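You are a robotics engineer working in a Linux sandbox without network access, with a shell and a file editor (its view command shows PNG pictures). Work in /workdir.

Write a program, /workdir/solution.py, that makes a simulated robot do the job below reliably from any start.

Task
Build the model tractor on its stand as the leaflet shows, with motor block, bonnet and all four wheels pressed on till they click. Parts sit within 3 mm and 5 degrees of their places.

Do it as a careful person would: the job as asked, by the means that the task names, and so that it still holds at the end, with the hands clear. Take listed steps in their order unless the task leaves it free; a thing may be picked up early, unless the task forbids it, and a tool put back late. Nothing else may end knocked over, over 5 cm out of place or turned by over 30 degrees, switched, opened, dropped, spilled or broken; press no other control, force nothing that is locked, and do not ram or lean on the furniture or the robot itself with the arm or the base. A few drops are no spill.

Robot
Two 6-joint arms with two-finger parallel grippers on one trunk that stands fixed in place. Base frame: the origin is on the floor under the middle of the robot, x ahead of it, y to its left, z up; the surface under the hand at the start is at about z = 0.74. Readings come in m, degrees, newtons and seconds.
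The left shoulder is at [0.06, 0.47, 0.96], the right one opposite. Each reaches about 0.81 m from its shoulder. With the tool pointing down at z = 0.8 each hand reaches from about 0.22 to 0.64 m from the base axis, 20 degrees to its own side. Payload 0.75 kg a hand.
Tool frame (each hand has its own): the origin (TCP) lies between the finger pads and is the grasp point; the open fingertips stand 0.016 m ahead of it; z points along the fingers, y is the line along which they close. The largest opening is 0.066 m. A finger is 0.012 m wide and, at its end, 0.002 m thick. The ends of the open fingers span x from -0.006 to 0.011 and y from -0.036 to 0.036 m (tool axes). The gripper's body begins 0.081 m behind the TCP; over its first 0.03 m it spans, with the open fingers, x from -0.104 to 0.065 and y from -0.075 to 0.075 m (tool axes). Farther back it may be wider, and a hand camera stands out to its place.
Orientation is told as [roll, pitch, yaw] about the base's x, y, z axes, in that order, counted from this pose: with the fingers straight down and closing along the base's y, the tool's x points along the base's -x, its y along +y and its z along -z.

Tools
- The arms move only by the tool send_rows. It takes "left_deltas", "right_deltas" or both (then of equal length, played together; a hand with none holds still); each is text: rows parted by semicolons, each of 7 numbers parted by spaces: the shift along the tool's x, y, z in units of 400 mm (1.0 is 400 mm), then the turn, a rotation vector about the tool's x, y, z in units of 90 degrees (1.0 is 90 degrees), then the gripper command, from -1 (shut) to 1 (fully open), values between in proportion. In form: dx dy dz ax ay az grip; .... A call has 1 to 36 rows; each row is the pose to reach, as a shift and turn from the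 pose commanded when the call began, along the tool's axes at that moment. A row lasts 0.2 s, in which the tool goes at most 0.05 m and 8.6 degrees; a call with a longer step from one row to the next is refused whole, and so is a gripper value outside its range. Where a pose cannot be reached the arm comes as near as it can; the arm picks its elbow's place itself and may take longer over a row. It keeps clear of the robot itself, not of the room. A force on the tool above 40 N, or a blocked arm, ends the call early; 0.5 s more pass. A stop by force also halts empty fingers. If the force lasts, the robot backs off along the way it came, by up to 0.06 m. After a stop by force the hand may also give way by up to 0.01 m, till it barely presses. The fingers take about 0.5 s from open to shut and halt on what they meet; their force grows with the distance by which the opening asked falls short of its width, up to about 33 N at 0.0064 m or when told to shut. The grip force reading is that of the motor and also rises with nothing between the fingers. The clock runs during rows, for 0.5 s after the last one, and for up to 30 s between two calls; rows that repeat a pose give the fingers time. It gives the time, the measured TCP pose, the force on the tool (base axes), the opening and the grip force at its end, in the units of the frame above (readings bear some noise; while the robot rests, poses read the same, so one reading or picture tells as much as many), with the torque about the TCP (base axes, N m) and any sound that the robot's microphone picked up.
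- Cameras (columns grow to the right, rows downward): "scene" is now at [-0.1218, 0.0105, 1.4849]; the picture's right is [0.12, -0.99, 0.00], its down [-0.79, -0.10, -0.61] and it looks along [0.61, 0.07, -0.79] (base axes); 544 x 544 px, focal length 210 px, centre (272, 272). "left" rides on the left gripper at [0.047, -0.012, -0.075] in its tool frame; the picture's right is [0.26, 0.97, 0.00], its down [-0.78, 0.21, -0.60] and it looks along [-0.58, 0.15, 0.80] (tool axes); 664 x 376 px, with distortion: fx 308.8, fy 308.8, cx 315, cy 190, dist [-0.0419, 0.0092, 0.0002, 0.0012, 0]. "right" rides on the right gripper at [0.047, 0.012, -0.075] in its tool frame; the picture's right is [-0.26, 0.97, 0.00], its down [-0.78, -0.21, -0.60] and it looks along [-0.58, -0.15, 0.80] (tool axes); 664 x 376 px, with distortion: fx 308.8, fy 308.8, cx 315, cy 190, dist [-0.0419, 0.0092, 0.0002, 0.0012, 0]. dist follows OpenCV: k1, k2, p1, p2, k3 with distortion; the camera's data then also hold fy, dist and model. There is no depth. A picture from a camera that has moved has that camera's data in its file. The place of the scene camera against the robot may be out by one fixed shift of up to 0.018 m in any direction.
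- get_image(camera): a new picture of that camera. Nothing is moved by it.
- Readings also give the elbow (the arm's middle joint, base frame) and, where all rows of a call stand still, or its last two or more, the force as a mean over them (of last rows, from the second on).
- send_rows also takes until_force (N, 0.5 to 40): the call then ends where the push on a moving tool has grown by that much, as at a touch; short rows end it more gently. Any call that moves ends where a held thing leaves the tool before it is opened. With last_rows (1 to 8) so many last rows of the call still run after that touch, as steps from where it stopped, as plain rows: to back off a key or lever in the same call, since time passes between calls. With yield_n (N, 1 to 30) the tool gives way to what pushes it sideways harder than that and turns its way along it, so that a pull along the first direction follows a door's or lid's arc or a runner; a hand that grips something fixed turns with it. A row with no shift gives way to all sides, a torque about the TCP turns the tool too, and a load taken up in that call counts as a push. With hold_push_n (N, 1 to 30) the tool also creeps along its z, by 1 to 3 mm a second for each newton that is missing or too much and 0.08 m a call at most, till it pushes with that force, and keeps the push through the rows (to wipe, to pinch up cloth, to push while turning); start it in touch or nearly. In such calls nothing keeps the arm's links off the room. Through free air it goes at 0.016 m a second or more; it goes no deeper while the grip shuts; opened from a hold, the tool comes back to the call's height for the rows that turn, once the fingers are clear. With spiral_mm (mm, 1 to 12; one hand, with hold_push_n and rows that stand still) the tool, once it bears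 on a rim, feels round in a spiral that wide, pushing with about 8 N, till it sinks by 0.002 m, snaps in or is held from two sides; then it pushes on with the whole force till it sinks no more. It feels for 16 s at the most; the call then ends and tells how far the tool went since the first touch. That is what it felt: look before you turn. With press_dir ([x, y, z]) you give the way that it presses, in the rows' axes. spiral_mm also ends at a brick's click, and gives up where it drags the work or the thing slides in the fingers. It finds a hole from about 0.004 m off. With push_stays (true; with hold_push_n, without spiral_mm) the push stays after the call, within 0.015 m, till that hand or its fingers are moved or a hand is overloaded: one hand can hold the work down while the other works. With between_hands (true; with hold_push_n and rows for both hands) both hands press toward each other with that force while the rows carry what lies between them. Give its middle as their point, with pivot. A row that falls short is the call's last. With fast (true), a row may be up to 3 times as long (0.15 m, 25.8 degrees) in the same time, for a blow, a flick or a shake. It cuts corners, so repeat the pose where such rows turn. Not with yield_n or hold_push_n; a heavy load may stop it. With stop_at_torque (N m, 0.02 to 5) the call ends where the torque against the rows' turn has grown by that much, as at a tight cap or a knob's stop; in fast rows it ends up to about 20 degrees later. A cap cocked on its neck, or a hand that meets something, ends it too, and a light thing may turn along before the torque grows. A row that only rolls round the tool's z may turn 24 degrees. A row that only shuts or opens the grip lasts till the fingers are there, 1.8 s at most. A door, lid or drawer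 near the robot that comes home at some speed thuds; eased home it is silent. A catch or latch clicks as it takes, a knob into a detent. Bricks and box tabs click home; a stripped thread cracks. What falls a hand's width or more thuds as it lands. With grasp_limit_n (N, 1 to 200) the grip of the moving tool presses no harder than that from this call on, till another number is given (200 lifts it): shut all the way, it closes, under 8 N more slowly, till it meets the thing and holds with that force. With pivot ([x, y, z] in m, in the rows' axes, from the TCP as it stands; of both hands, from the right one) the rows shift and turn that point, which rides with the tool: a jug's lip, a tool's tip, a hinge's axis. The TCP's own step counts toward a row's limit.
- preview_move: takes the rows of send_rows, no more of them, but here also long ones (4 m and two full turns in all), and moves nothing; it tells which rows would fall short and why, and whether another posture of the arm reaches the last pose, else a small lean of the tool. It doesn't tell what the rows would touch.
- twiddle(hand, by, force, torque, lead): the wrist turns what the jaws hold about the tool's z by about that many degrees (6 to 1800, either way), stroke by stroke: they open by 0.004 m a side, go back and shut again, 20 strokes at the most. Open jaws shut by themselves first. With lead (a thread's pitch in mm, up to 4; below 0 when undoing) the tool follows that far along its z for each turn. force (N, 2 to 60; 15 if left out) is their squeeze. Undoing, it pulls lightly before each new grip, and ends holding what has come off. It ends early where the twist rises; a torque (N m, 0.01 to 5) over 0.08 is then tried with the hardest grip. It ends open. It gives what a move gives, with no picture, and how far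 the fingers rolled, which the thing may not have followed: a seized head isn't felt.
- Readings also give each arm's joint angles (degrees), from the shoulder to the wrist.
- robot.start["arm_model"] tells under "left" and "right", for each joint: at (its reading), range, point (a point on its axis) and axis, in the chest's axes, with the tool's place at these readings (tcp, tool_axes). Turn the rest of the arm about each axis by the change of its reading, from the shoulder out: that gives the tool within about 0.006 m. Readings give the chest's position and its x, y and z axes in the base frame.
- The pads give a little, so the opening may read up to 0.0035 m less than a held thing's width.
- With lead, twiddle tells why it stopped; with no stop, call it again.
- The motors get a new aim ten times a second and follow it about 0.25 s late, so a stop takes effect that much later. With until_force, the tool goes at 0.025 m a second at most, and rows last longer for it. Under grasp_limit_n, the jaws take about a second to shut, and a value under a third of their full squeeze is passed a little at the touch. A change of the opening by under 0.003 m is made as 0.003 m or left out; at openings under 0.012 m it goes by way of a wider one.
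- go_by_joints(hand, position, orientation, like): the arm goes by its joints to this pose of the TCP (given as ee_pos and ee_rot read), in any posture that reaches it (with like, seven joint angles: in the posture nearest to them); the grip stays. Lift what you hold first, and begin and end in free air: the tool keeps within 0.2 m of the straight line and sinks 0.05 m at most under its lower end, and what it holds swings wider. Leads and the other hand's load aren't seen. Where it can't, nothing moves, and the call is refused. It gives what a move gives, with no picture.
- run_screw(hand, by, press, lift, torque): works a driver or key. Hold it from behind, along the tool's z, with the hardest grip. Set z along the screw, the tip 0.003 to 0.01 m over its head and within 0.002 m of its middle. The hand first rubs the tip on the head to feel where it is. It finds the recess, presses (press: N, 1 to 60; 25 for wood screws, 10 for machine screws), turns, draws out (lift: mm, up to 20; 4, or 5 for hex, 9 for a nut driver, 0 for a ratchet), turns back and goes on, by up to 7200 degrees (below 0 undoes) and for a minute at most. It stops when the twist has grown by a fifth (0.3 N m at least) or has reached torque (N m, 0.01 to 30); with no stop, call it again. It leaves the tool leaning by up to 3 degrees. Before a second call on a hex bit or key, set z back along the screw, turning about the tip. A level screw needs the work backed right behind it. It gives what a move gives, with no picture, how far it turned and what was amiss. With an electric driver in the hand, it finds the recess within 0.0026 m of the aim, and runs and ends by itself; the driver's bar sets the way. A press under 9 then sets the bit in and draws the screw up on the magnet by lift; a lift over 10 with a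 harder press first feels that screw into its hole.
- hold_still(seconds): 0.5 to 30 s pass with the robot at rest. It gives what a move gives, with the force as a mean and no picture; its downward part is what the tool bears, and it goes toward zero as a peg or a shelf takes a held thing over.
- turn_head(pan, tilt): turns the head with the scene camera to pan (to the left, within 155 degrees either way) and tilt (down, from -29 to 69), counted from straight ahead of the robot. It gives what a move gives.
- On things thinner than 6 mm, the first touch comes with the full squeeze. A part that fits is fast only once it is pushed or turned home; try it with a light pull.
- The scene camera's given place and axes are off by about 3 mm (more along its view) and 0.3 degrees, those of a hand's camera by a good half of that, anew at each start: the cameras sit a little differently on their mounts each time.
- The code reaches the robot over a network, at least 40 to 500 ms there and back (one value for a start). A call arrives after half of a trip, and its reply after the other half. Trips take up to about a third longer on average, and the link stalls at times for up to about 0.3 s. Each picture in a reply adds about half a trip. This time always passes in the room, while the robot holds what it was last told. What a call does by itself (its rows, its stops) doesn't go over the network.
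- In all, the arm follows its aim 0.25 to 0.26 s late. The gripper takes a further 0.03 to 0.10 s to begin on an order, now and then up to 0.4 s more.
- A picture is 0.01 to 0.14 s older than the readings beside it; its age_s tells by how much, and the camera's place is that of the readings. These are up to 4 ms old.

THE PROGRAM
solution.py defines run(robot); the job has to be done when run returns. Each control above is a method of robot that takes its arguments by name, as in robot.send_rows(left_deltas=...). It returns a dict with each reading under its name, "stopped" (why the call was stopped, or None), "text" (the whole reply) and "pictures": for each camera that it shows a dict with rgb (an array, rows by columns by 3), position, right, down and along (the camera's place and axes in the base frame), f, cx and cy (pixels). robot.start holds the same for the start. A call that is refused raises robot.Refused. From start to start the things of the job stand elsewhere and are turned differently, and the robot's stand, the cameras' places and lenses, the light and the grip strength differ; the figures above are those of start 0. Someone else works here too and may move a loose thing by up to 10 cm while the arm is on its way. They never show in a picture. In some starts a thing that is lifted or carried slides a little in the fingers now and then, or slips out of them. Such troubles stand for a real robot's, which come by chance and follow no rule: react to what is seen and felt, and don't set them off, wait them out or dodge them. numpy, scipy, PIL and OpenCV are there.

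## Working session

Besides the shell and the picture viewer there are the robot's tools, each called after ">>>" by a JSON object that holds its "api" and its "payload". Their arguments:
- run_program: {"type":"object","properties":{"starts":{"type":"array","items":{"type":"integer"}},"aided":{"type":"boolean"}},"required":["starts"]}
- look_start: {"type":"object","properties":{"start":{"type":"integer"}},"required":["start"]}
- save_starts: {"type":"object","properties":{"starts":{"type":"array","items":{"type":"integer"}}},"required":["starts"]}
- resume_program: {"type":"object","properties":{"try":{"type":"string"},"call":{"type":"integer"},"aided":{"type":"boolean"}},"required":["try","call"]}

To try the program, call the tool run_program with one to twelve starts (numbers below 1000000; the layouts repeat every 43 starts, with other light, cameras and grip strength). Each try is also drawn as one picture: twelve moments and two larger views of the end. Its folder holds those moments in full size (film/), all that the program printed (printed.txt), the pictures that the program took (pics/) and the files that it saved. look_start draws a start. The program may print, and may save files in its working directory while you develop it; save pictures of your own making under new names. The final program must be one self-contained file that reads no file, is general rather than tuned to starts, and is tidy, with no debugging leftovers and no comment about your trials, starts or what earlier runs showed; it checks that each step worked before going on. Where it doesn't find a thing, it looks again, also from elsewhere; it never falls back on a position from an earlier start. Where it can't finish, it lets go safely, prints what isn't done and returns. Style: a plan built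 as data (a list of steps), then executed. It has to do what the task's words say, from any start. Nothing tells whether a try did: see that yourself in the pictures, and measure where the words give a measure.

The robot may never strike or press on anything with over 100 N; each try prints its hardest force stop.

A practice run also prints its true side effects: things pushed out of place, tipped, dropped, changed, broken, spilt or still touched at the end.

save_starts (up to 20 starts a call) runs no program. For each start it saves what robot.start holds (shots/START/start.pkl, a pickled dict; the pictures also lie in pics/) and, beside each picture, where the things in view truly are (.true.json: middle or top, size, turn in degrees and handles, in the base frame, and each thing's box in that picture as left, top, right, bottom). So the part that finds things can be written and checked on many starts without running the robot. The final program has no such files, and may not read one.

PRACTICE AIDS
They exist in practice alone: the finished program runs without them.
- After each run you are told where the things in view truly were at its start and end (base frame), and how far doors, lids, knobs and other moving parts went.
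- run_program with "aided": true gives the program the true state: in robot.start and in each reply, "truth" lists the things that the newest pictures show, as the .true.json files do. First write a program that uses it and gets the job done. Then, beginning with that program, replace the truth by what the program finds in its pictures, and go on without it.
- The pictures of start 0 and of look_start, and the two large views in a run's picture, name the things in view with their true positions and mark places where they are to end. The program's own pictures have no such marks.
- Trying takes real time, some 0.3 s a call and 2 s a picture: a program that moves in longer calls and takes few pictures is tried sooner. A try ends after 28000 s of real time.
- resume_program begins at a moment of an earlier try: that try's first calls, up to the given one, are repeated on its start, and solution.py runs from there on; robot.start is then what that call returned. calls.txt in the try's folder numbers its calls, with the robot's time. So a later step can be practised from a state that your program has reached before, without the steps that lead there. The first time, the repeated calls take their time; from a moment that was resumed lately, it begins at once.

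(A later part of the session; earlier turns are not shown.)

```bash
cd /workdir && wc -l src/*.py && cat /tmp/wd0.log /tmp/wd1.log | tail -5; ls /tmp/p1.py; cat /tmp/p1.py; ps aux | grep python | head
```

```text
   112 src/a_geom.py
   169 src/b_solids.py
    27 src/c0_colours.py
   146 src/c1_models.py
   251 src/d_vision.py
   378 src/e_arms.py
   182 src/f_kit.py
    81 src/g_space.py
   194 src/h_search.py
   149 src/h_ways.py
   307 src/i_skills.py
   134 src/j_handle.py
   406 src/k_build.py
    51 src/l_plan.py
  2587 total
/tmp/p1.py
import re
def sub(f,a,b,n=1):
    s=open('src/'+f).read(); assert s.count(a)>=1,(f,a); assert n!=1 or s.count(a)==1,(f,a,s.count(a)); open('src/'+f,'w').write(s.replace(a,b))
def between(f,a,b,new):
    s=open('src/'+f).read(); i=s.index(a); j=s.index(b,i) if b else len(s); open('src/'+f,'w').write(s[:i]+new+s[j:])
agent     8387  0.0  0.0   4320  2640 ?        S    16:20   0:00 grep python
```

```bash
cd /workdir && cat src/e_arms.py
```

```text
# ---------------------------------------------------------------- the arms


def about(axis, radians):
    c, s = np.cos(radians), np.sin(radians)
    return np.array([[[1, 0, 0], [0, c, -s], [0, s, c]], [[c, 0, s], [0, 1, 0], [-s, 0, c]],
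                     [[c, -s, 0], [s, c, 0], [0, 0, 1]]][axis])


class Linkage:
    """An arm's geometry: waist, shoulder, elbow and a wrist of three joints. Angles are in radians."""
    JOINTS = ((2, -1), (1, 1), (1, 1), (0, -1), (1, 1), (0, -1))
    DRIVEN = [0, 1, 3, 4, 5, 6]
    MARGINS = np.radians([3, 2.5, 4, 8, 8, 8])
    FLANGE = np.array([-Z, Y, X]).T
    BULK = Model(hand(40)[-4:]).corners

    def __init__(self, model, chest):
        points = apply(chest, np.array(model['point']) * 1000)
        tool = chest @ squared_up(model['tool_axes'], np.array(model['tcp']) * 1000)
        self.base = shift(*points[1])
        self.upper, self.fore, self.hand = np.linalg.norm(np.diff([*points[[1, 3, 5]], tool[:3, 3]], axis=0), axis=1)
        room = np.radians(np.array(model['range']) - np.array(model['at'])[:, None])[self.DRIVEN]
        axes = np.array(model['axis'])[self.DRIVEN] @ chest[:3, :3].T
        room *= np.sign((self.motion(self.angles(tool))[1][3:].T * axes).sum(1))[:, None]
        self.lowest, self.highest = np.sort(self.angles(tool)[:, None] + room).T

    @property
    def shoulder(self):
        return self.base[:3, 3]

    def tool(self, angles):
        return self.motion(angles)[0]

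    def motion(self, angles):
        """The tool's pose, and how it shifts and turns in the base frame with each joint."""
        rotation, place, axes, pivots = self.base[:3, :3], self.shoulder, [], []
        for (axis, sign), value, length in zip(self.JOINTS, angles, (0, self.upper, self.fore, 0, 0, self.hand)):
            axes.append(rotation[:, axis] * sign)
            pivots.append(place)
            rotation = rotation @ about(axis, sign * value)
            place = place + rotation[:, 0] * length
        return pose(rotation @ self.FLANGE, place), np.c_[np.cross(axes, place - pivots), axes].T

    def wrist(self, tool):
        return (tool[..., :3, 3] - self.hand * tool[..., :3, 2] - self.shoulder) @ self.base[:3, :3]

    def angles(self, tool):
        """The joint angles for one pose or for an array of poses."""
        x, y, z = np.moveaxis(self.wrist(tool), -1, 0)
        a, b = self.upper, self.fore
        bend = np.arccos(np.clip((x * x + y * y + z * z - a * a - b * b) / (2 * a * b), -1, 1))
        waist = np.arctan2(y, x)
        pitch = bend - np.arctan2(z, np.hypot(x, y)) - np.arctan2(b * np.sin(bend), a + b * np.cos(bend))
        cw, sw, cp, sp = np.cos(waist), np.sin(waist), np.cos(pitch), np.sin(pitch)
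        forearm = np.stack([cw * cp, sw * cp, -sp, -sw, cw, 0 * cw, cw * sp, sw * sp, cp], -1).reshape(*x.shape, 3, 3)
        n = forearm @ self.base[:3, :3].T @ tool[..., :3, :3] @ self.FLANGE.T
        return np.stack([-waist, pitch - bend, bend, -np.arctan2(n[..., 1, 0], -n[..., 2, 0]),
                         np.arccos(np.clip(n[..., 0, 0], -1, 1)), -np.arctan2(n[..., 0, 1], n[..., 0, 2])], -1)

    def spare(self, tool):
        """How far poses lie inside the arm's reach: in mm of stretch or from its platform, or in half degrees of a joint."""
        angles, stretch = self.angles(tool), np.linalg.norm(self.wrist(tool), axis=-1)
        joints = (np.minimum(angles - self.lowest, self.highest - angles) - self.MARGINS).min(-1)
        joints = np.minimum(joints, angles[..., 4] - 0.2)
        x, z = (tool[..., row, :3] @ self.BULK.T + tool[..., row, 3:] for row in (0, 2))
        platform = np.maximum(x - 190, z - 900).min(-1)
        return np.min([stretch - 200, self.upper + self.fore - 9 - stretch, np.degrees(joints) * 2, platform], axis=0)

    def reaches(self, tool):
        return self.spare(tool) > 0


# ---------------------------------------------------------------- what the robot believes


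class Belief:
    """A Kalman filter over the arms' errors, the cameras' mounts and the poses of the things."""
    SIZE = 180

    def __init__(self):
        self.members = []
        self.covariance = np.zeros((self.SIZE, self.SIZE))

    def enrol(self, member, covariance):
        first = self.members[-1].slot.stop if self.members else 0
        member.belief, member.slot = self, slice(first, first + len(covariance))
        self.members.append(member)
        self.covariance[member.slot, member.slot] = covariance

    def rewrite(self, slot, rows, noise):
        """Makes one member's error a linear function of all errors, plus fresh noise."""
        change = np.eye(self.SIZE)
        change[slot] = rows
        self.covariance = change @ self.covariance @ change.T
        self.covariance[slot, slot] += noise

    def relation(self, viewer, frame):
        """The pose of frame in viewer, its covariance and how it depends on all errors."""
        viewer_pose, viewer_rows = viewer.linearised() if viewer else (np.eye(4), np.zeros((6, self.SIZE)))
        frame_pose, frame_rows = frame.linearised()
        relative = inverse(viewer_pose) @ frame_pose
        rows = frame_rows - adjoint(inverse(relative)) @ viewer_rows
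        return relative, rows @ self.covariance @ rows.T + spread(0.05, 0.03), rows

    def absorb(self, viewer, frame, fit):
        """Takes in a fit that was made against the relation of these two."""
        expected, prior, rows = self.relation(viewer, frame)
        gain = self.covariance @ rows.T @ np.linalg.inv(prior)
        posterior = np.linalg.inv(np.linalg.inv(prior) + fit.information)
        self.covariance = self.covariance - gain @ (prior - posterior) @ gain.T
        self.covariance = (self.covariance + self.covariance.T) / 2
        corrections = gain @ untwist(inverse(expected) @ fit.in_camera)
        for member in self.members:
            member.correct(corrections[member.slot])

    def constrain(self, viewer, frame, jacobian, misses, spreads):
        """Takes in that some measures of the frame's pose in viewer should grow by misses."""
        expected, prior, _ = self.relation(viewer, frame)
        weighted = np.transpose(jacobian) / np.square(spreads)
        step = np.linalg.solve(np.linalg.inv(prior) + weighted @ jacobian, weighted @ misses)
        self.absorb(viewer, frame, Fit(expected @ twist(step), weighted @ jacobian, 1.0, 0))


class Frame:
    """An estimated pose that rides on a parent (an arm or another frame) or stands on the table."""

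    def __init__(self, belief, parent, local, covariance):
        self.parent, self.local = parent, local
        belief.enrol(self, covariance)

    @property
    def pose(self):
        return self.parent.pose @ self.local if self.parent else self.local

    def linearised(self):
        rows = np.zeros((6, Belief.SIZE))
        if self.parent:
            rows = adjoint(inverse(self.local)) @ self.parent.linearised()[1]
        rows[:, self.slot] += np.eye(6)
        return self.pose, rows

    def correct(self, step):
        self.local = self.local @ twist(step)

    def own(self, covariance, axes):
        """A covariance that is given in other axes, in the frame's own."""
        carry = adjoint(inverse(self.pose) @ axes)
        return carry @ covariance @ carry.T

    def loosen(self, covariance, axes):
        self.belief.covariance[self.slot, self.slot] += self.own(covariance, axes)

    def restart(self, parent, local, covariance, axes):
        self.parent, self.local = parent, local
        self.belief.rewrite(self.slot, 0, self.own(covariance, axes))

    def hand_to(self, parent):
        """The frame stays where it is and rides on another parent from now on."""
        where, rows = self.linearised()
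        self.parent, self.local = parent, inverse(parent.pose) @ where if parent else where
        if parent:
            rows = rows - adjoint(inverse(self.local)) @ parent.linearised()[1]
        self.belief.rewrite(self.slot, rows, 0)


# ---------------------------------------------------------------- the robot

WIDEST = 66.0


def read_tool(readings, name):
    rotation = Rotation.from_euler('xyz', readings[name + '_ee_rot'], degrees=True).as_matrix()
    return pose(rotation @ np.diag([-1.0, 1, -1]), np.array(readings[name + '_ee_pos']) * 1000)


@lru_cache(maxsize=None)
def finger_model(gap):
    return Model(fingers(gap))


@lru_cache(maxsize=None)
def hand_model(gap):
    return Model(hand(gap))


@lru_cache(maxsize=None)
def hand_cloud(gap):
    """Points round a hand, with a margin."""
    return np.vstack([hand_model(gap).shell[first::8] + 7 * way for first, way in enumerate((X, -X, Y, -Y, Z, -Z))])


class Arm(Linkage):
    """One arm as it truly stands: its base is a little off, and its joint angles are the read ones plus a fixed
    offset and a wobble that changes with posture. Readings and commands count in the nominal linkage."""
    OFFSET = np.radians([1.0, 1.0, 1.0, 3.5, 3.5, 3.5])
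    WOBBLE = np.radians([0.04, 0.08, 0.1, 0.18, 0.18, 0.18])
    BASE = np.r_[4.0, 2.5, 1.5, np.radians([0.3, 0.5, 0.1])]
    STIFFNESS = np.array([70.0, 260, 240, 50, 70, 9.5]) * 1000
    # By how much each joint trails its command: alone, and for each mm of the lever by which the hand weighs on it.
    DROOP = np.radians([[0, 0.23, -0.07, 0, 0, 0], [0, 0.0028, 0.00135, 0.007, 0.002, 0]])
    FRICTION = np.radians([[0.07, 0.09, 0.22, 0.13, 0.18, 0.16], [0, 0.0015, 0.0007, 0, 0, 0]])

    def __init__(self, name, start, belief):
        geometry = start['arm_model'][name], squared_up(start['chest axes'], np.array(start['chest position']) * 1000)
        super().__init__(*geometry)
        self.nominal, self.name, self.side = Linkage(*geometry), name, np.sign(self.shoulder[1])
        self.aim, self.aim_exact = read_tool(start, name), False
        self.read, self.gap = self.nominal.angles(self.aim), start[name + '_finger_gap'] * 1000
        self.errors, self.sense, self.trim = np.zeros((2, 6)), np.zeros(6), np.zeros(6)
        self.opening, self.cast = WIDEST, np.array([1.03, 1.0, 0.96])
        belief.enrol(self, np.diag(np.r_[self.OFFSET, self.WOBBLE, self.BASE] ** 2))
        self.mount = inverse(self.aim) @ Picture(start['pictures'][name]).read_pose
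        self.camera = Frame(belief, self, self.mount, spread(1.7, 0.18))

    @property
    def joints(self):
        return self.read + self.errors.sum(0)

    @property
    def pose(self):
        return self.tool(self.joints)

    def linearised(self):
        tool, jacobian = self.motion(self.joints)
        rows = np.zeros((6, Belief.SIZE))
        rows[:, self.slot] = np.c_[np.tile(np.kron(np.eye(2), tool[:3, :3].T) @ jacobian, 2), adjoint(inverse(tool) @ self.base)]
        return tool, rows

    def correct(self, step):
        self.errors += step[:12].reshape(2, 6)
        self.base = self.base @ twist(step[12:])

    def update(self, tool):
        """Takes in a new reading of the tool's pose."""
        read = self.nominal.angles(tool)
        kept = np.exp(-abs(read - self.read).sum())
        wobble = slice(self.slot.start + 6, self.slot.start + 12)
        self.belief.rewrite(wobble, np.eye(Belief.SIZE)[wobble] * kept, np.diag(self.WOBBLE ** 2) * (1 - kept ** 2))
        self.errors[1] *= kept
        self.read = read

    def lag(self, joints):
        """How far the joints trail their commands in this posture, given the sense in which each last turned."""
        tool, jacobian = self.motion(joints)
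        lever = jacobian[2] + np.cross(jacobian[3:].T, -120 * tool[:3, 2])[:, 2]
        return self.DROOP[0] + self.DROOP[1] * lever + self.sense * (self.FRICTION[0] + self.FRICTION[1] * abs(lever))

    def orders_for(self, path):
        """The joint angles to command for a path. A first order takes up the slack of joints that turn round."""
        orders = []
        for before, joints in zip([self.joints] + path, path):
            turning, lag = np.clip((joints - before) / 0.008, -1, 1), self.lag(before)
            self.sense = self.sense + abs(turning) * (np.sign(turning) - self.sense)
            slack = self.lag(before) - lag
            if not orders and abs(slack).max() > 0.005:
                orders.append(self.read + lag + self.trim + 0.8 * slack)
            orders.append(joints - self.errors.sum(0) + self.lag(joints) + self.trim)
        return orders

    def anchor(self):
        """Takes the present command as the one that holds the arm, free of contact, where it is."""
        self.trim = self.nominal.angles(self.aim) - self.read - self.lag(self.joints)

    def point_motion(self, point):
        """How a point in the tool shifts, and how the tool turns, with each joint."""
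        tool, jacobian = self.motion(self.joints)
        return jacobian[:3] + np.cross(jacobian[3:].T, tool[:3, :3] @ point).T, jacobian[3:]

    def sag(self, force, point):
        """How far the soft joints must be commanded beyond their place to push with this force at a point in the tool."""
        return self.point_motion(point)[0].T @ force / self.STIFFNESS

    def sway(self, step, point, way):
        """Steps of waist and wrist, which stick least, that shift a point in the tool across the way."""
        shifts, turns = self.point_motion(point)
        across = np.eye(3) - np.outer(way, way)
        system = np.vstack([across @ shifts, 0.3 * way @ shifts, 25 * turns, np.diag([10.0, 500, 500, 4, 4, 4])])
        return np.linalg.lstsq(system, np.r_[across @ step, np.zeros(10)], rcond=None)[0]

    def lose_aim(self, trailing=True):
        self.aim, self.aim_exact = self.nominal.tool(self.read + trailing * self.lag(self.joints)), False

    def rows(self, aims):
        steps = [untwist(inverse(self.aim) @ aim) / ([400] * 3 + [np.pi / 2] * 3) for aim in aims]
        return '; '.join(' '.join(f'{value:.6f}' for value in (*step, self.opening / WIDEST * 2 - 1)) for step in steps)

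    def aims_through(self, orders, pace):
        """Commanded poses, one a row, along a path in joint space; pace is the longest step in mm.
        A quick motion waits a row at each corner, so as not to cut it."""
        aims, before = [], self.nominal.angles(self.aim)
        for order in orders:
            samples = [self.nominal.tool(joints) for joints in np.linspace(before, order, 5)]
            mm, degrees = 4 * np.max([apart(a, b) for a, b in zip(samples, samples[1:])], axis=0)
            count = max(1, int(np.ceil(max(mm / pace, degrees / 7.5, abs(order - before).max() / 0.2))))
            aims += [self.nominal.tool(joints) for joints in np.linspace(before, order, count + 1)[1:]]
            aims += aims[-1:] * int(mm / count > 14)
            before = order
        return aims


class Rig:
    """The robot's controls, with the book-keeping that they need."""

    def __init__(self, robot):
        self.robot, self.belief, self.clicks = robot, Belief(), 0
        self.arms = self.left, self.right = [Arm(name, robot.start, self.belief) for name in ('left', 'right')]

    def other(self, arm):
        return self.right if arm is self.left else self.left

    def note(self, reply):
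        for arm in self.arms:
            arm.update(read_tool(reply, arm.name))
            arm.gap = reply[arm.name + '_finger_gap'] * 1000
        self.clicks += reply['text'].count('snap') + reply['text'].count('click')
        return reply['stopped'] or ('out of reach' if 'out of reach' in reply['text'] else '')

    def play(self, plan, **manner):
        """Sends one arm or both through commanded poses, one a row. True if the motion was stopped."""
        for first in range(0, max(map(len, plan.values())), 36):
            pieces = {arm: aims[first:first + 36] for arm, aims in plan.items()}
            rows = {arm.name + '_deltas': arm.rows(piece) for arm, piece in pieces.items()}
            stopped = self.note(self.robot.send_rows(**rows, **manner))
            for arm, piece in pieces.items():
                arm.aim = piece[-1]
                if stopped:
                    arm.lose_aim('now the measured one' not in stopped)
            if stopped:
                return True
        return False

    def command(self, arm, orders, pace):
        aims = arm.aims_through(orders, pace)
        return self.play({arm: aims + aims[-1:]})

    def command_together(self, orders, rows=5):
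        """Takes both arms, in step with each other, a short way to their joint angles."""
        ways = {arm: np.linspace(arm.nominal.angles(arm.aim), order, rows + 1)[1:] for arm, order in orders.items()}
        return self.play({arm: [arm.nominal.tool(joints) for joints in (*way, way[-1])] for arm, way in ways.items()})

    def grip(self, arm, opening):
        arm.opening = min(opening, WIDEST)
        self.play({arm: [arm.aim]})

    def resync(self, arm):
        """At first and after a stop the commanded pose is known only roughly; an absolute move in free air makes it exact."""
        if not arm.aim_exact:
            angles = Rotation.from_matrix(arm.aim[:3, :3] @ np.diag([-1.0, 1, -1])).as_euler('xyz', degrees=True)
            with suppress(self.robot.Refused):
                reply = self.robot.go_by_joints(hand=arm.name, position=list(arm.aim[:3, 3] / 1000), orientation=list(angles))
                arm.aim_exact = not self.note(reply)

    def picture(self, arm):
        picture = Picture(self.robot.get_image(camera=arm.name)['pictures'][arm.name])
        arm.update(picture.read_pose @ inverse(arm.mount))
        return self.develop(arm, picture)

    def develop(self, arm, picture):
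        """Gives a picture its pose, the fingers' place in it and the table's white."""
        picture.pose = arm.camera.pose
        picture.block(finger_model(round(arm.gap, 1)), arm.pose)
        picture.block(hand_model(round(self.other(arm).gap)), self.other(arm).pose)
        grid = picture.grid(6).reshape(-1, 2)
        x, y, _ = picture.ground(grid).T
        column, row = grid[picture.shows(grid) & (x > 260) & (x < 660) & (abs(y) < 480)].T
        if len(row) > 50:
            rgb = cv2.blur(picture.rgb, (3, 3))[row, column]
            red = rgb[:, 0] / arm.cast[0]
            picture.white = (arm.cast * np.percentile(red[red > 0.5 * np.percentile(red, 93)], 60)).astype(np.float32)
            bright, red_over_green, green_over_blue = picture.tones(rgb).T
            table = rgb[(bright > -0.25) & (abs(red_over_green) < 0.08) & (abs(green_over_blue) < 0.1) & (rgb.max(1) < 250)]
            if len(table) > 100:
                arm.cast += (np.median(table / table[:, 1:2], axis=0) - arm.cast) * len(table) / (len(table) + 1000)
        picture.restore_red()
        return picture
```

```bash
cd /workdir && cat src/i_skills.py src/j_handle.py
```

```text
# ---------------------------------------------------------------- looking and moving

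WIDE_SEARCH = (14, 10, 8, 5, 3, 2, 2)


class Trouble(Exception):
    """A step cannot be done as things stand."""


class Bench:
    """The robot at the table: what it knows of the things, and how it looks at them and moves among them."""

    def __init__(self, robot, kinds):
        self.rig = Rig(robot)
        self.belief, self.arms = self.rig.belief, self.rig.arms
        self.chassis = Thing(self.belief, CHASSIS)
        self.parts = [Thing(self.belief, kind) for kind in kinds]
        self.ground, self.floor, self.far = Ground(), np.full(CELLS.shape[:2], TABLE + 100), 640.0
        self.cradles = {kind: [] for kind in kinds}

    @property
    def things(self):
        """All that is known to stand somewhere; fitted parts count as part of the chassis."""
        return [thing for thing in (self.chassis, *self.parts) if thing.found and thing.place is None]

    def load(self, arm):
        return next((thing for thing in self.things if thing.parent is arm), None)

    def space(self, without, hand=None, far=0.0):
        clouds = [apply(thing.pose, thing.model.shell) for thing in self.things if thing is not without]
        if hand:
            clouds.append(apply(hand.pose, hand_cloud(round(hand.gap, -1))))
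        return Space(clouds, self.floor, max(far, self.far))

    def check_load(self, arm):
        """Notices when the hand has lost its load, which is then taken to lie below it."""
        load = self.load(arm)
        if load and arm.gap < load.held_gap - 7:
            below = load.kind.standing(pose(load.pose[:3, :3]), *load.middle[:2], BOARD)
            load.restart(None, below, spread(20, 20), below)
            raise Trouble(f'the {load.kind.name} slipped out of the fingers')

    def drive(self, arm, orders, pace):
        """Commands joint angles. True if the motion was stopped."""
        stopped = self.rig.command(arm, orders, pace)
        self.check_load(arm)
        return stopped

    def move(self, arm, path, pace):
        return self.drive(arm, arm.orders_for([arm.angles(tool) for tool in path]), pace)

    def creep(self, arm, goal):
        """A short leg through free air. The next one counts from where the hand has truly come to rest."""
        if not self.move(arm, [goal], 6.0) and apart(arm.pose, goal)[0] < 6:
            arm.anchor()

    def lean_on(self, arm, force, point, steps=()):
        """Pushes with this force at a point in the tool, and meanwhile takes these steps across it."""
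        order = arm.orders_for([arm.joints])[-1] + arm.sag(force, point)
        laps = [order + arm.sway(step, point, unit(force)) + arm.sag(0.2 * step, point) for step in steps]
        self.drive(arm, [order, *laps, order], 5.0)

    def feel_round(self, arm, way, point):
        """Lets the robot feel round for a hole. It is told to press aslant, so that the soft arm pushes along the way."""
        press = unit(arm.point_motion(point)[0] @ arm.sag(way, point))
        self.rig.play({arm: [arm.aim] * 10}, hold_push_n=4, spiral_mm=4, press_dir=(press @ arm.aim[:3, :3]).tolist())
        arm.lose_aim()
        self.check_load(arm)
        self.rig.resync(arm)

    def route(self, arm, goal):
        load = self.load(arm)
        bodies = [(hand_model(round(max(arm.gap, arm.opening))), np.eye(4))] + ([(load.model, load.local)] if load else [])
        return self.space(load, self.rig.other(arm), max(arm.pose[0, 3], goal[0, 3]) + 40).route(arm, goal, bodies)

    def travel(self, arm, goal):
        self.rig.resync(arm)
        path, shortfall = self.route(arm, goal)
        if path is None:
            raise Trouble('there is no free way for the hand')
        arm.trim = np.zeros(6)
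        pace = 10.0 if shortfall > 3 else 28.0 if self.load(arm) else 42.0
        if self.drive(arm, arm.orders_for(path), pace) or apart(arm.pose, goal)[0] > 22:
            arm.lose_aim()
            raise Trouble('the hand was held up on its way')
        arm.anchor()

    def back_off(self, arm):
        """Draws a hand that is close to something back along its fingers."""
        behind = arm.pose @ shift(z=-30)
        if self.space(self.load(arm)).room(hand_model(round(arm.gap)), arm.pose) < 10 and arm.reaches(behind):
            self.move(arm, [behind], 6.0)

    def park(self, arm):
        home = shift(300, arm.side * 360, 1020) @ pointing(-arm.side * 20)
        if apart(arm.pose, home)[0] > 40:
            self.travel(arm, home)

    def viewpoint(self, arm, point, distance, azimuth=0.0, lean=0.0, roll=0.0):
        """A free tool pose, as near as may be to the one asked for, that shows the point between the fingertips."""
        eye = arm.camera.local[:3, 3]
        sight = unit(np.array([0, 0, 15.0]) - eye)
        space = self.space(self.load(arm), self.rig.other(arm), point[0] + 20)
        options = itertools.product(range(-36, 49, 12), (1, 0.75, 0.5, 0), (0, 30, 70, 120))
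        for more_lean, share, farther in sorted(options, key=lambda o: abs(o[0]) + (1 - o[1]) * 35 + o[2] * 0.4):
            turned = pointing(bearing(arm, point) + azimuth * share, lean + more_lean, roll * share)
            tool = shift(*point) @ turned @ shift(*-(eye + sight * (distance + farther)))
            if arm.spare(tool) > 4 and space.room(hand_model(WIDEST), tool) > 12:
                return tool
        raise Trouble('there is no place to look from')

    def look(self, arm, point, distance, **direction):
        viewpoint = self.viewpoint(arm, np.array(point, float), distance, **direction)
        if arm.opening < WIDEST:
            self.rig.grip(arm, WIDEST)
        self.travel(arm, viewpoint)
        return self.rig.picture(arm)

    def measure(self, arm, picture, thing, jumps=(), spans=(8, 5, 3, 2, 2), least=0.25, others=(), start=None):
        """Fits the thing to the picture and, if enough of its edges are found, takes that in.
        jumps: other poses that it may have gone to unnoticed; one is believed if it fits clearly better."""
        expected, covariance, _ = self.belief.relation(arm.camera, thing)
        view = inverse(arm.camera.pose)
        others = [(other.model, view @ other.pose) for other in others]
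        fit = fit_edges(picture, thing.model, expected, covariance, spans, start, others)
        if len(jumps):
            loose = thing.own(spread(4, 8), thing.level)
            rivals = [fit_edges(picture, thing.model, view @ jump, covariance + loose, spans, None, others) for jump in jumps]
            rival = max(rivals, key=lambda rival: rival.support * min(rival.edges, 0.8 * fit.edges + 10))
            if rival.support > max(1.12 * fit.support + 0.02, least):
                thing.loosen(spread(4, 8), thing.level)
                fit = fit_edges(picture, thing.model, expected, covariance + loose, (3, 2), rival.in_camera, others)
        if fit.support < least:
            return False
        self.belief.absorb(arm.camera, thing, fit)
        picture.pose = arm.camera.pose
        return True

    def check_fingers(self, arm, picture):
        """Learns from the fingers' outline how the camera sits on the hand."""
        picture.blocked[:] = np.inf
        expected, covariance, _ = self.belief.relation(arm.camera, arm)
        fit = fit_edges(picture, finger_model(round(arm.gap, 1)), expected, covariance, (14, 10, 6, 3, 2))
        fit.information = fit.information * 0.3
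        self.belief.absorb(arm.camera, arm, fit)
        self.rig.develop(arm, picture)

    def level_chassis(self, where, mm, degrees):
        """Starts afresh from the knowledge that the stand is flat on the table, near this pose."""
        where = shift(*where[:2, 3], TABLE) @ turn(Z, heading(where))
        self.chassis.restart(None, where, spread((mm, mm, 0.4), (0.05, 0.05, degrees)), where)

    def seek_chassis(self, arm, picture):
        """Finds the chassis on its blue plate in a picture, however it is turned."""
        chassis, grid = self.chassis, picture.grid(4)
        blue = likeness(picture.tones(cv2.blur(picture.rgb, (5, 5))[grid[..., 1], grid[..., 0]]), COLOUR_NAMES.index('blue'))
        points = picture.ground(grid[(blue > 0.3) & picture.shows(grid)].tolist() + [[0, 0]])
        points = points[(points[:, 0] > 220) & (points[:, 0] < 680) & (abs(points[:, 1]) < 200)]
        if len(points) < 60:
            return False
        centre = chassis.pose[:3, 3] if chassis.found else np.median(points, axis=0)
        yaws = heading(chassis.pose) + np.arange(-32, 33, 8) if chassis.found else range(0, 360, 8)
        view = inverse(picture.pose)
        window = Window(picture, apply(view, centre + Z * 44), 190, 4.0)
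        guesses = sorted((window.match(chassis.model, view @ shift(*centre) @ turn(Z, yaw)) for yaw in yaws),
                         key=lambda guess: -guess[0])
        fits = [fit_edges(picture, chassis.model, guess, spread(12, 5), (14, 12, *WIDE_SEARCH[1:])) for _, guess in guesses[:5]]
        best = max(fits, key=lambda fit: fit.support)
        if not chassis.found:
            self.level_chassis(picture.pose @ best.in_camera, 40, 10)
        seen = best.edges > 200 and self.measure(arm, picture, chassis, (), (4, 3, 2, 2), 0.3, start=best.in_camera)
        chassis.found |= seen
        return seen

    def calibrate(self, arm):
        """Finds the chassis and, by seeing it from several sides, the arm's own errors."""
        self.park(self.rig.other(arm))
        for point in ((450, 0), (380, 0), (520, 0), (450, 60), (450, -60)):
            picture = self.look(arm, self.chassis.middle if self.chassis.found else (*point, 770), 290, azimuth=arm.side * 20)
            self.check_fingers(arm, picture)
            if self.seek_chassis(arm, picture):
                break
        else:
            raise Trouble('the chassis is not to be seen')
        for azimuth, lean, roll in ((0, 0, 0), (0, 10, 50), (0, 10, -50), (arm.side * 40, 25, 0), (0, 20, -arm.side * 100)):
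            picture = self.look(arm, self.chassis.middle, 200, azimuth=azimuth, lean=lean, roll=roll)
            if not self.measure(arm, picture, self.chassis, spans=WIDE_SEARCH, least=0.35):
                self.seek_chassis(arm, picture)

    def refind_chassis(self, arms, park=True):
        """Measures the chassis anew after it may have been shifted."""
        self.level_chassis(self.chassis.pose, 40, 10)
        for arm in arms:
            if park:
                self.park(self.rig.other(arm))
            views = ({}, {'lean': 15, 'roll': 50}, {'lean': 15, 'roll': -50})
            if not any(self.seek_chassis(arm, self.look(arm, self.chassis.middle, 220, **view)) for view in views):
                raise Trouble('the chassis is not to be seen')

    def overview(self):
        """Pictures of both sides of the table."""
        pictures = []
        for arm in self.arms[::-1]:
            self.park(self.rig.other(arm))
            for x, y in ((370, 90), (470, 170), (610, 160), (600, 340), (460, 370), (310, 400), (300, 230)):
                pictures.append(self.look(arm, (x, arm.side * y, BOARD), 270).without([self.chassis]))
        return pictures

    def survey(self, pictures):
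        """Notes where these pictures show the parts that are still to be fitted."""
        pictures = [picture.without([]) for picture in pictures]
        loose = sorted((part for part in self.parts if part.place is None), key=lambda part: EASIEST_FIRST.index(part.kind))
        for part in loose:
            part.found = False
        for part in loose:
            for sighting in self.sightings(part, pictures)[:1]:
                self.assume(part, sighting)
                for picture in pictures:
                    picture.block(part.model, part.pose)

    def sightings(self, part, pictures, near=None):
        """Where these pictures may show a part, the likeliest first."""
        sightings = []
        for point in candidates(pictures, part.kind, self.ground.front, 9):
            search = Search(pictures, part.kind, point)
            if search.pictures and (near is None or np.linalg.norm((point - near)[:2]) < 170):
                sightings = ranked(sightings + [search.refined(search.guesses(2))])
                if sightings[0].support > 0.36 * part.kind.contrast:
                    break
        return [sighting for sighting in sightings if sighting.support > 0.17 * part.kind.contrast]

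    def assume(self, part, sighting):
        part.found = True
        part.restart(None, sighting.pose, spread(4, 6), sighting.pose)

    def nearer_arm(self, point):
        return min(self.arms, key=lambda arm: np.linalg.norm(arm.shoulder - point))

    def close_search(self, arm, part, views):
        others = [thing for thing in self.things if thing is not part]
        pictures = [self.look(arm, part.middle, 135 + part.model.reach, **view).without(others) for view in views]
        search = Search(pictures, part.kind, part.middle)
        return search if len(search.pictures) == len(views) else None, pictures[-1]

    def inspect(self, part):
        """Makes sure from close pictures how a part lies. False if it is not where it was last seen."""
        arm = self.nearer_arm(part.middle)
        self.park(self.rig.other(arm))
        azimuths, leans = np.array([40.0, -25.0]) * arm.side * (-1) ** part.failures, (18, 3)
        if part.kind in WHEELS:
            along = np.degrees(np.arctan2(part.pose[1, 2], part.pose[0, 2])) - bearing(arm, part.middle)
            azimuths, leans = np.clip(wrap(along + np.array([0, 180])), -70, 70), (15, 15)
        search, picture = self.close_search(arm, part, [{'azimuth': a, 'lean': b} for a, b in zip(azimuths, leans)])
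        ways = search.right_way_round(search.refined([Sighting(0, part.pose), *search.guesses(5)])) if search else []
        if not ways or ways[0].support < 0.22 * part.kind.contrast:
            return False
        ways = [way for way in ways if way.score > 0.85 * ways[0].score]
        if len(ways) > 1:
            search, picture = self.close_search(arm, part, [{'lean': 5, 'roll': side * 125} for side in SIDES])
            if search:
                again = [search.polished(way.pose) for way in ways]
                ways = ranked(replace(new, score=old.score + new.score) for old, new in zip(ways, again))
        best = ways[0].pose
        if len(ways) > 1 and part.failures % 2 and part.kind.alike(best, part.pose, 30):
            best = ways[1].pose
        part.restart(arm.camera, inverse(arm.camera.pose) @ best, spread(1.2, 1.5), best @ shift(*part.model.middle))
        part.hand_to(None)
        self.measure(arm, picture, part, spans=(3, 2, 2), least=0.2 * part.kind.contrast)
        self.settle(part)
        return True

    def settle(self, thing):
        """Takes in that a thing's lowest point touches the table or a board."""
        foot = min(thing.model.extremes, key=lambda point: apply(thing.pose, point)[2])
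        at, up = apply(thing.pose, foot), thing.pose[2, :3]
        levels = {min(BOARD, self.floor[cell_of(at + step * 9)]) for step in (X, -X, Y, -Y)}
        miss = min((level - at[2] for level in levels), key=abs)
        if abs(miss) < 6:
            self.belief.constrain(None, thing, [np.r_[up, np.cross(foot, up)]], [miss], [0.8])

    def confirm(self, part, sightings):
        """Looks closely at the likeliest sightings till one proves to be the part."""
        for sighting in sightings[:3]:
            self.assume(part, sighting)
            if self.inspect(part):
                return True
        part.found = False
        return False

    def locate(self, part):
        """Finds a part where it was last, else round about, else anywhere on the table."""
        if part.found:
            point, arm = np.r_[part.middle[:2], BOARD], self.nearer_arm(part.middle)
            if self.inspect(part):
                return
            part.found = False
            pictures = [self.look(arm, point + step, 270).without(self.things) for step in circle(70, 4)]
            if self.confirm(part, self.sightings(part, pictures, point)):
                return
        pictures = self.overview()
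        self.survey(pictures)
        others = [thing for thing in self.things if thing is not part]
        if not any(self.confirm(part, self.sightings(part, [picture.without(things) for picture in pictures]))
                   for things in (others, [])):
            raise Trouble(f'the {part.kind.name} is not to be seen')


# ---------------------------------------------------------------- handling the parts


class Handler(Bench):
    """Picks parts up, sets them down, and turns them over on the table where it must."""

    def pick(self, part, hold):
        arm, name = hold.arm, part.kind.name
        grasp, squared = inverse(part.pose) @ hold.tool, inverse(part.pose) @ hold.where @ hold.grasp.tool
        self.park(self.rig.other(arm))
        space = self.space(part, far=part.middle[0] + 30)
        arm.opening = max((min(WIDEST, hold.grasp.width + more) for more in (20, 14, 8)),
                          key=lambda gap: min(4, space.room(hand_model(gap), hold.tool)))
        self.travel(arm, hold.tool @ shift(z=-32))
        picture = self.rig.picture(arm)
        part.loosen(spread((1, 1, 0.2), (0.3, 0.3, 1)), part.level)
        nudges = [moved(part.pose, step) for step in (0 * X, *circle(5, 6))]
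        if not self.measure(arm, picture, part, nudges, least=0.2 * part.kind.contrast,
                            others=[self.chassis] * (part is not self.chassis)):
            raise Trouble(f'the {name} is no longer where it was')
        goal, part.taken_by = part.pose @ grasp, hold.grasp
        for back in (23, 15):
            self.creep(arm, goal @ shift(z=-back))
        self.move(arm, [goal], 5.0)
        if (inverse(goal) @ arm.pose)[2, 3] < -3:
            arm.anchor()
            self.move(arm, [goal], 5.0)
        if (inverse(goal) @ arm.pose)[2, 3] < -5:
            self.move(arm, [goal @ shift(z=-36)], 10.0)
            raise Trouble(f'the fingers did not get round the {name}')
        self.rig.grip(arm, 0)
        if not -6 < arm.gap - hold.grasp.width < 4:
            self.let_go(arm, part)
            raise Trouble(f'the fingers did not close on the {name} as they should')
        self.take_over(arm, part, squared)

    def take_over(self, arm, part, grasp):
        """The fingers have centred the part and squared it with their pads."""
        part.source, part.held_gap = part.pose, arm.gap
        if part.on_edge and part.middle[2] < BOARD + part.model.extremes.max() + 3 and not self.cradle_under(part):
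            self.cradles[part.kind].append(part.pose)
        part.hand_to(arm)
        part.loosen(spread((0.6, 4, 0.6), (8, 2, 5)), arm.pose @ shift(*FINGERTIP))
        contact = grasp @ shift(*FINGERTIP)
        misses = -untwist(shift(*-FINGERTIP) @ part.local @ contact)
        self.belief.constrain(arm, part, adjoint(inverse(contact))[[1, 3, 5]], misses[[1, 3, 5]], (0.5, 0.04, 0.025))

    def cradle_under(self, part):
        return any(np.linalg.norm(apply(cradle, part.model.middle) - part.middle) < 15 for cradle in self.cradles[part.kind])

    def watch_load(self, arm, picture):
        """Sees how the part sits in the fingers now, even if it has slid."""
        part, tips = self.load(arm), arm.pose @ shift(*FINGERTIP)
        part.loosen(spread((0.4, 0.1, 0.4), (0.3, 1.5, 0.3)), tips)
        slides = [tips @ shift(x, 0, z) @ turn(Y, degrees) @ inverse(tips) @ part.pose
                  for x, z, degrees in ((0, 0, 0), (4, 0, 0), (-4, 0, 0), (0, 5, 0), (0, 0, 14), (0, 0, -14))]
        return self.measure(arm, picture, part, slides, least=0.18, others=[self.chassis])

    def let_go(self, arm, part):
        """Opens as far as there is room, and draws the fingers back."""
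        if part.parent is arm:
            part.hand_to(None)
        space, tool = self.space(part, far=part.middle[0] + 30), arm.pose
        self.rig.grip(arm, max((min(WIDEST, round(arm.gap) + more) for more in (16, 11, 7, 5)),
                               key=lambda gap: min(1.5, space.room(hand_model(gap), tool))))
        self.move(arm, [tool @ shift(z=-32)], 8.0)

    def put(self, part, where):
        """Sets a held part down at this pose."""
        arm = part.parent
        self.park(self.rig.other(arm))
        self.travel(arm, moved(where @ inverse(part.local), Z * 25))
        self.watch_load(arm, self.rig.picture(arm))
        goal = where @ inverse(part.local)
        for height in (15, 7):
            self.creep(arm, moved(goal, Z * height))
        self.move(arm, [moved(goal, -Z * 2.5)], 3.0)
        if part.on_edge and arm.pose[2, 3] > goal[2, 3] + 1.5:
            self.feel_round(arm, -Z, apply(inverse(arm.pose), part.middle - Z * part.model.extremes.max()))
            self.move(arm, [arm.pose], 4.0)
        self.let_go(arm, part)
        part.loosen(spread(1.5, 3), part.level)

    def stops_for(self, part):
        """Poses in which the part would rest safely: in an empty cradle, or on plain ground well away from everything."""
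        clear = np.ones(CELLS.shape[:2], np.uint8)
        clear[cell_of(self.space(part).points)] = 0
        level, clear = self.ground.level_room(), cv2.distanceTransform(clear, cv2.DIST_L2, 5) * CELL
        for cradle in self.cradles[part.kind]:
            if clear[cell_of(apply(cradle, part.model.middle))] > 15:
                yield from ((cradle @ way_round, 25) for way_round in (np.eye(4), shift(z=2 * part.model.middle[2]) @ turn(X, 180)))
        worth = np.minimum(level - 0.8 * part.model.reach, 15) + np.minimum(clear - part.model.reach, 45)
        worth[(level < 0.8 * part.model.reach + 4) | (clear < part.model.reach + 12) | (abs(CELLS[..., 1]) > 400)
              | (abs(CELLS[..., 0] - self.ground.front - 200) > 145)] = 0
        for _ in range(12):
            cell = np.unravel_index(worth.argmax(), worth.shape)
            if worth[cell] <= 0:
                break
            for lying, tipping in part.kind.rests:
                for turned in part.kind.unlike([turn(Z, yaw) @ lying for yaw in range(0, 360, 20)] if tipping > 8.5 else [], 7):
                    yield part.kind.standing(turned, *CELLS[cell], self.floor[cell]), 250 / tipping + (60 - worth[cell]) / 3
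            worth[np.linalg.norm(CELLS - CELLS[cell], axis=2) < 80] = 0

    def planner(self, part, goal):
        return Planner(self.arms, part.kind, goal, lambda: self.stops_for(part), self.space(part, far=part.middle[0] + 30),
                       part.shunned)

    def set_aside(self, part, planner):
        """Puts a held part where it can best be taken again."""
        stop = planner.stop(part.parent, part.grasp)
        self.put(part, stop.where if stop.arm else part.source)

    def fetch(self, part, place):
        """Gets the part into a hand so that it can be put on its place, and gives that hold."""
        for _ in range(6):
            on_pegs = part.parent is self.chassis
            if on_pegs:
                part.hand_to(None)
            else:
                self.locate(part)
            planner = self.planner(part, self.chassis.pose @ place)
            hold = planner.pick(part.pose)
            if hold.arm is None:
                raise Trouble(f'there is no way to take the {part.kind.name}')
            self.pick(part, hold)
            self.move(hold.arm, [moved(hold.arm.pose, 30 * (part.pose[:3, 2] if on_pegs else Z))], 8.0)
            self.watch_load(hold.arm, self.rig.picture(hold.arm))
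            last = planner.to_goal(hold.arm, part.grasp, LEEWAY)
            if last.arm:
                return last
            self.set_aside(part, planner)
        raise Trouble(f'the {part.kind.name} could not be brought into a usable grip')
```

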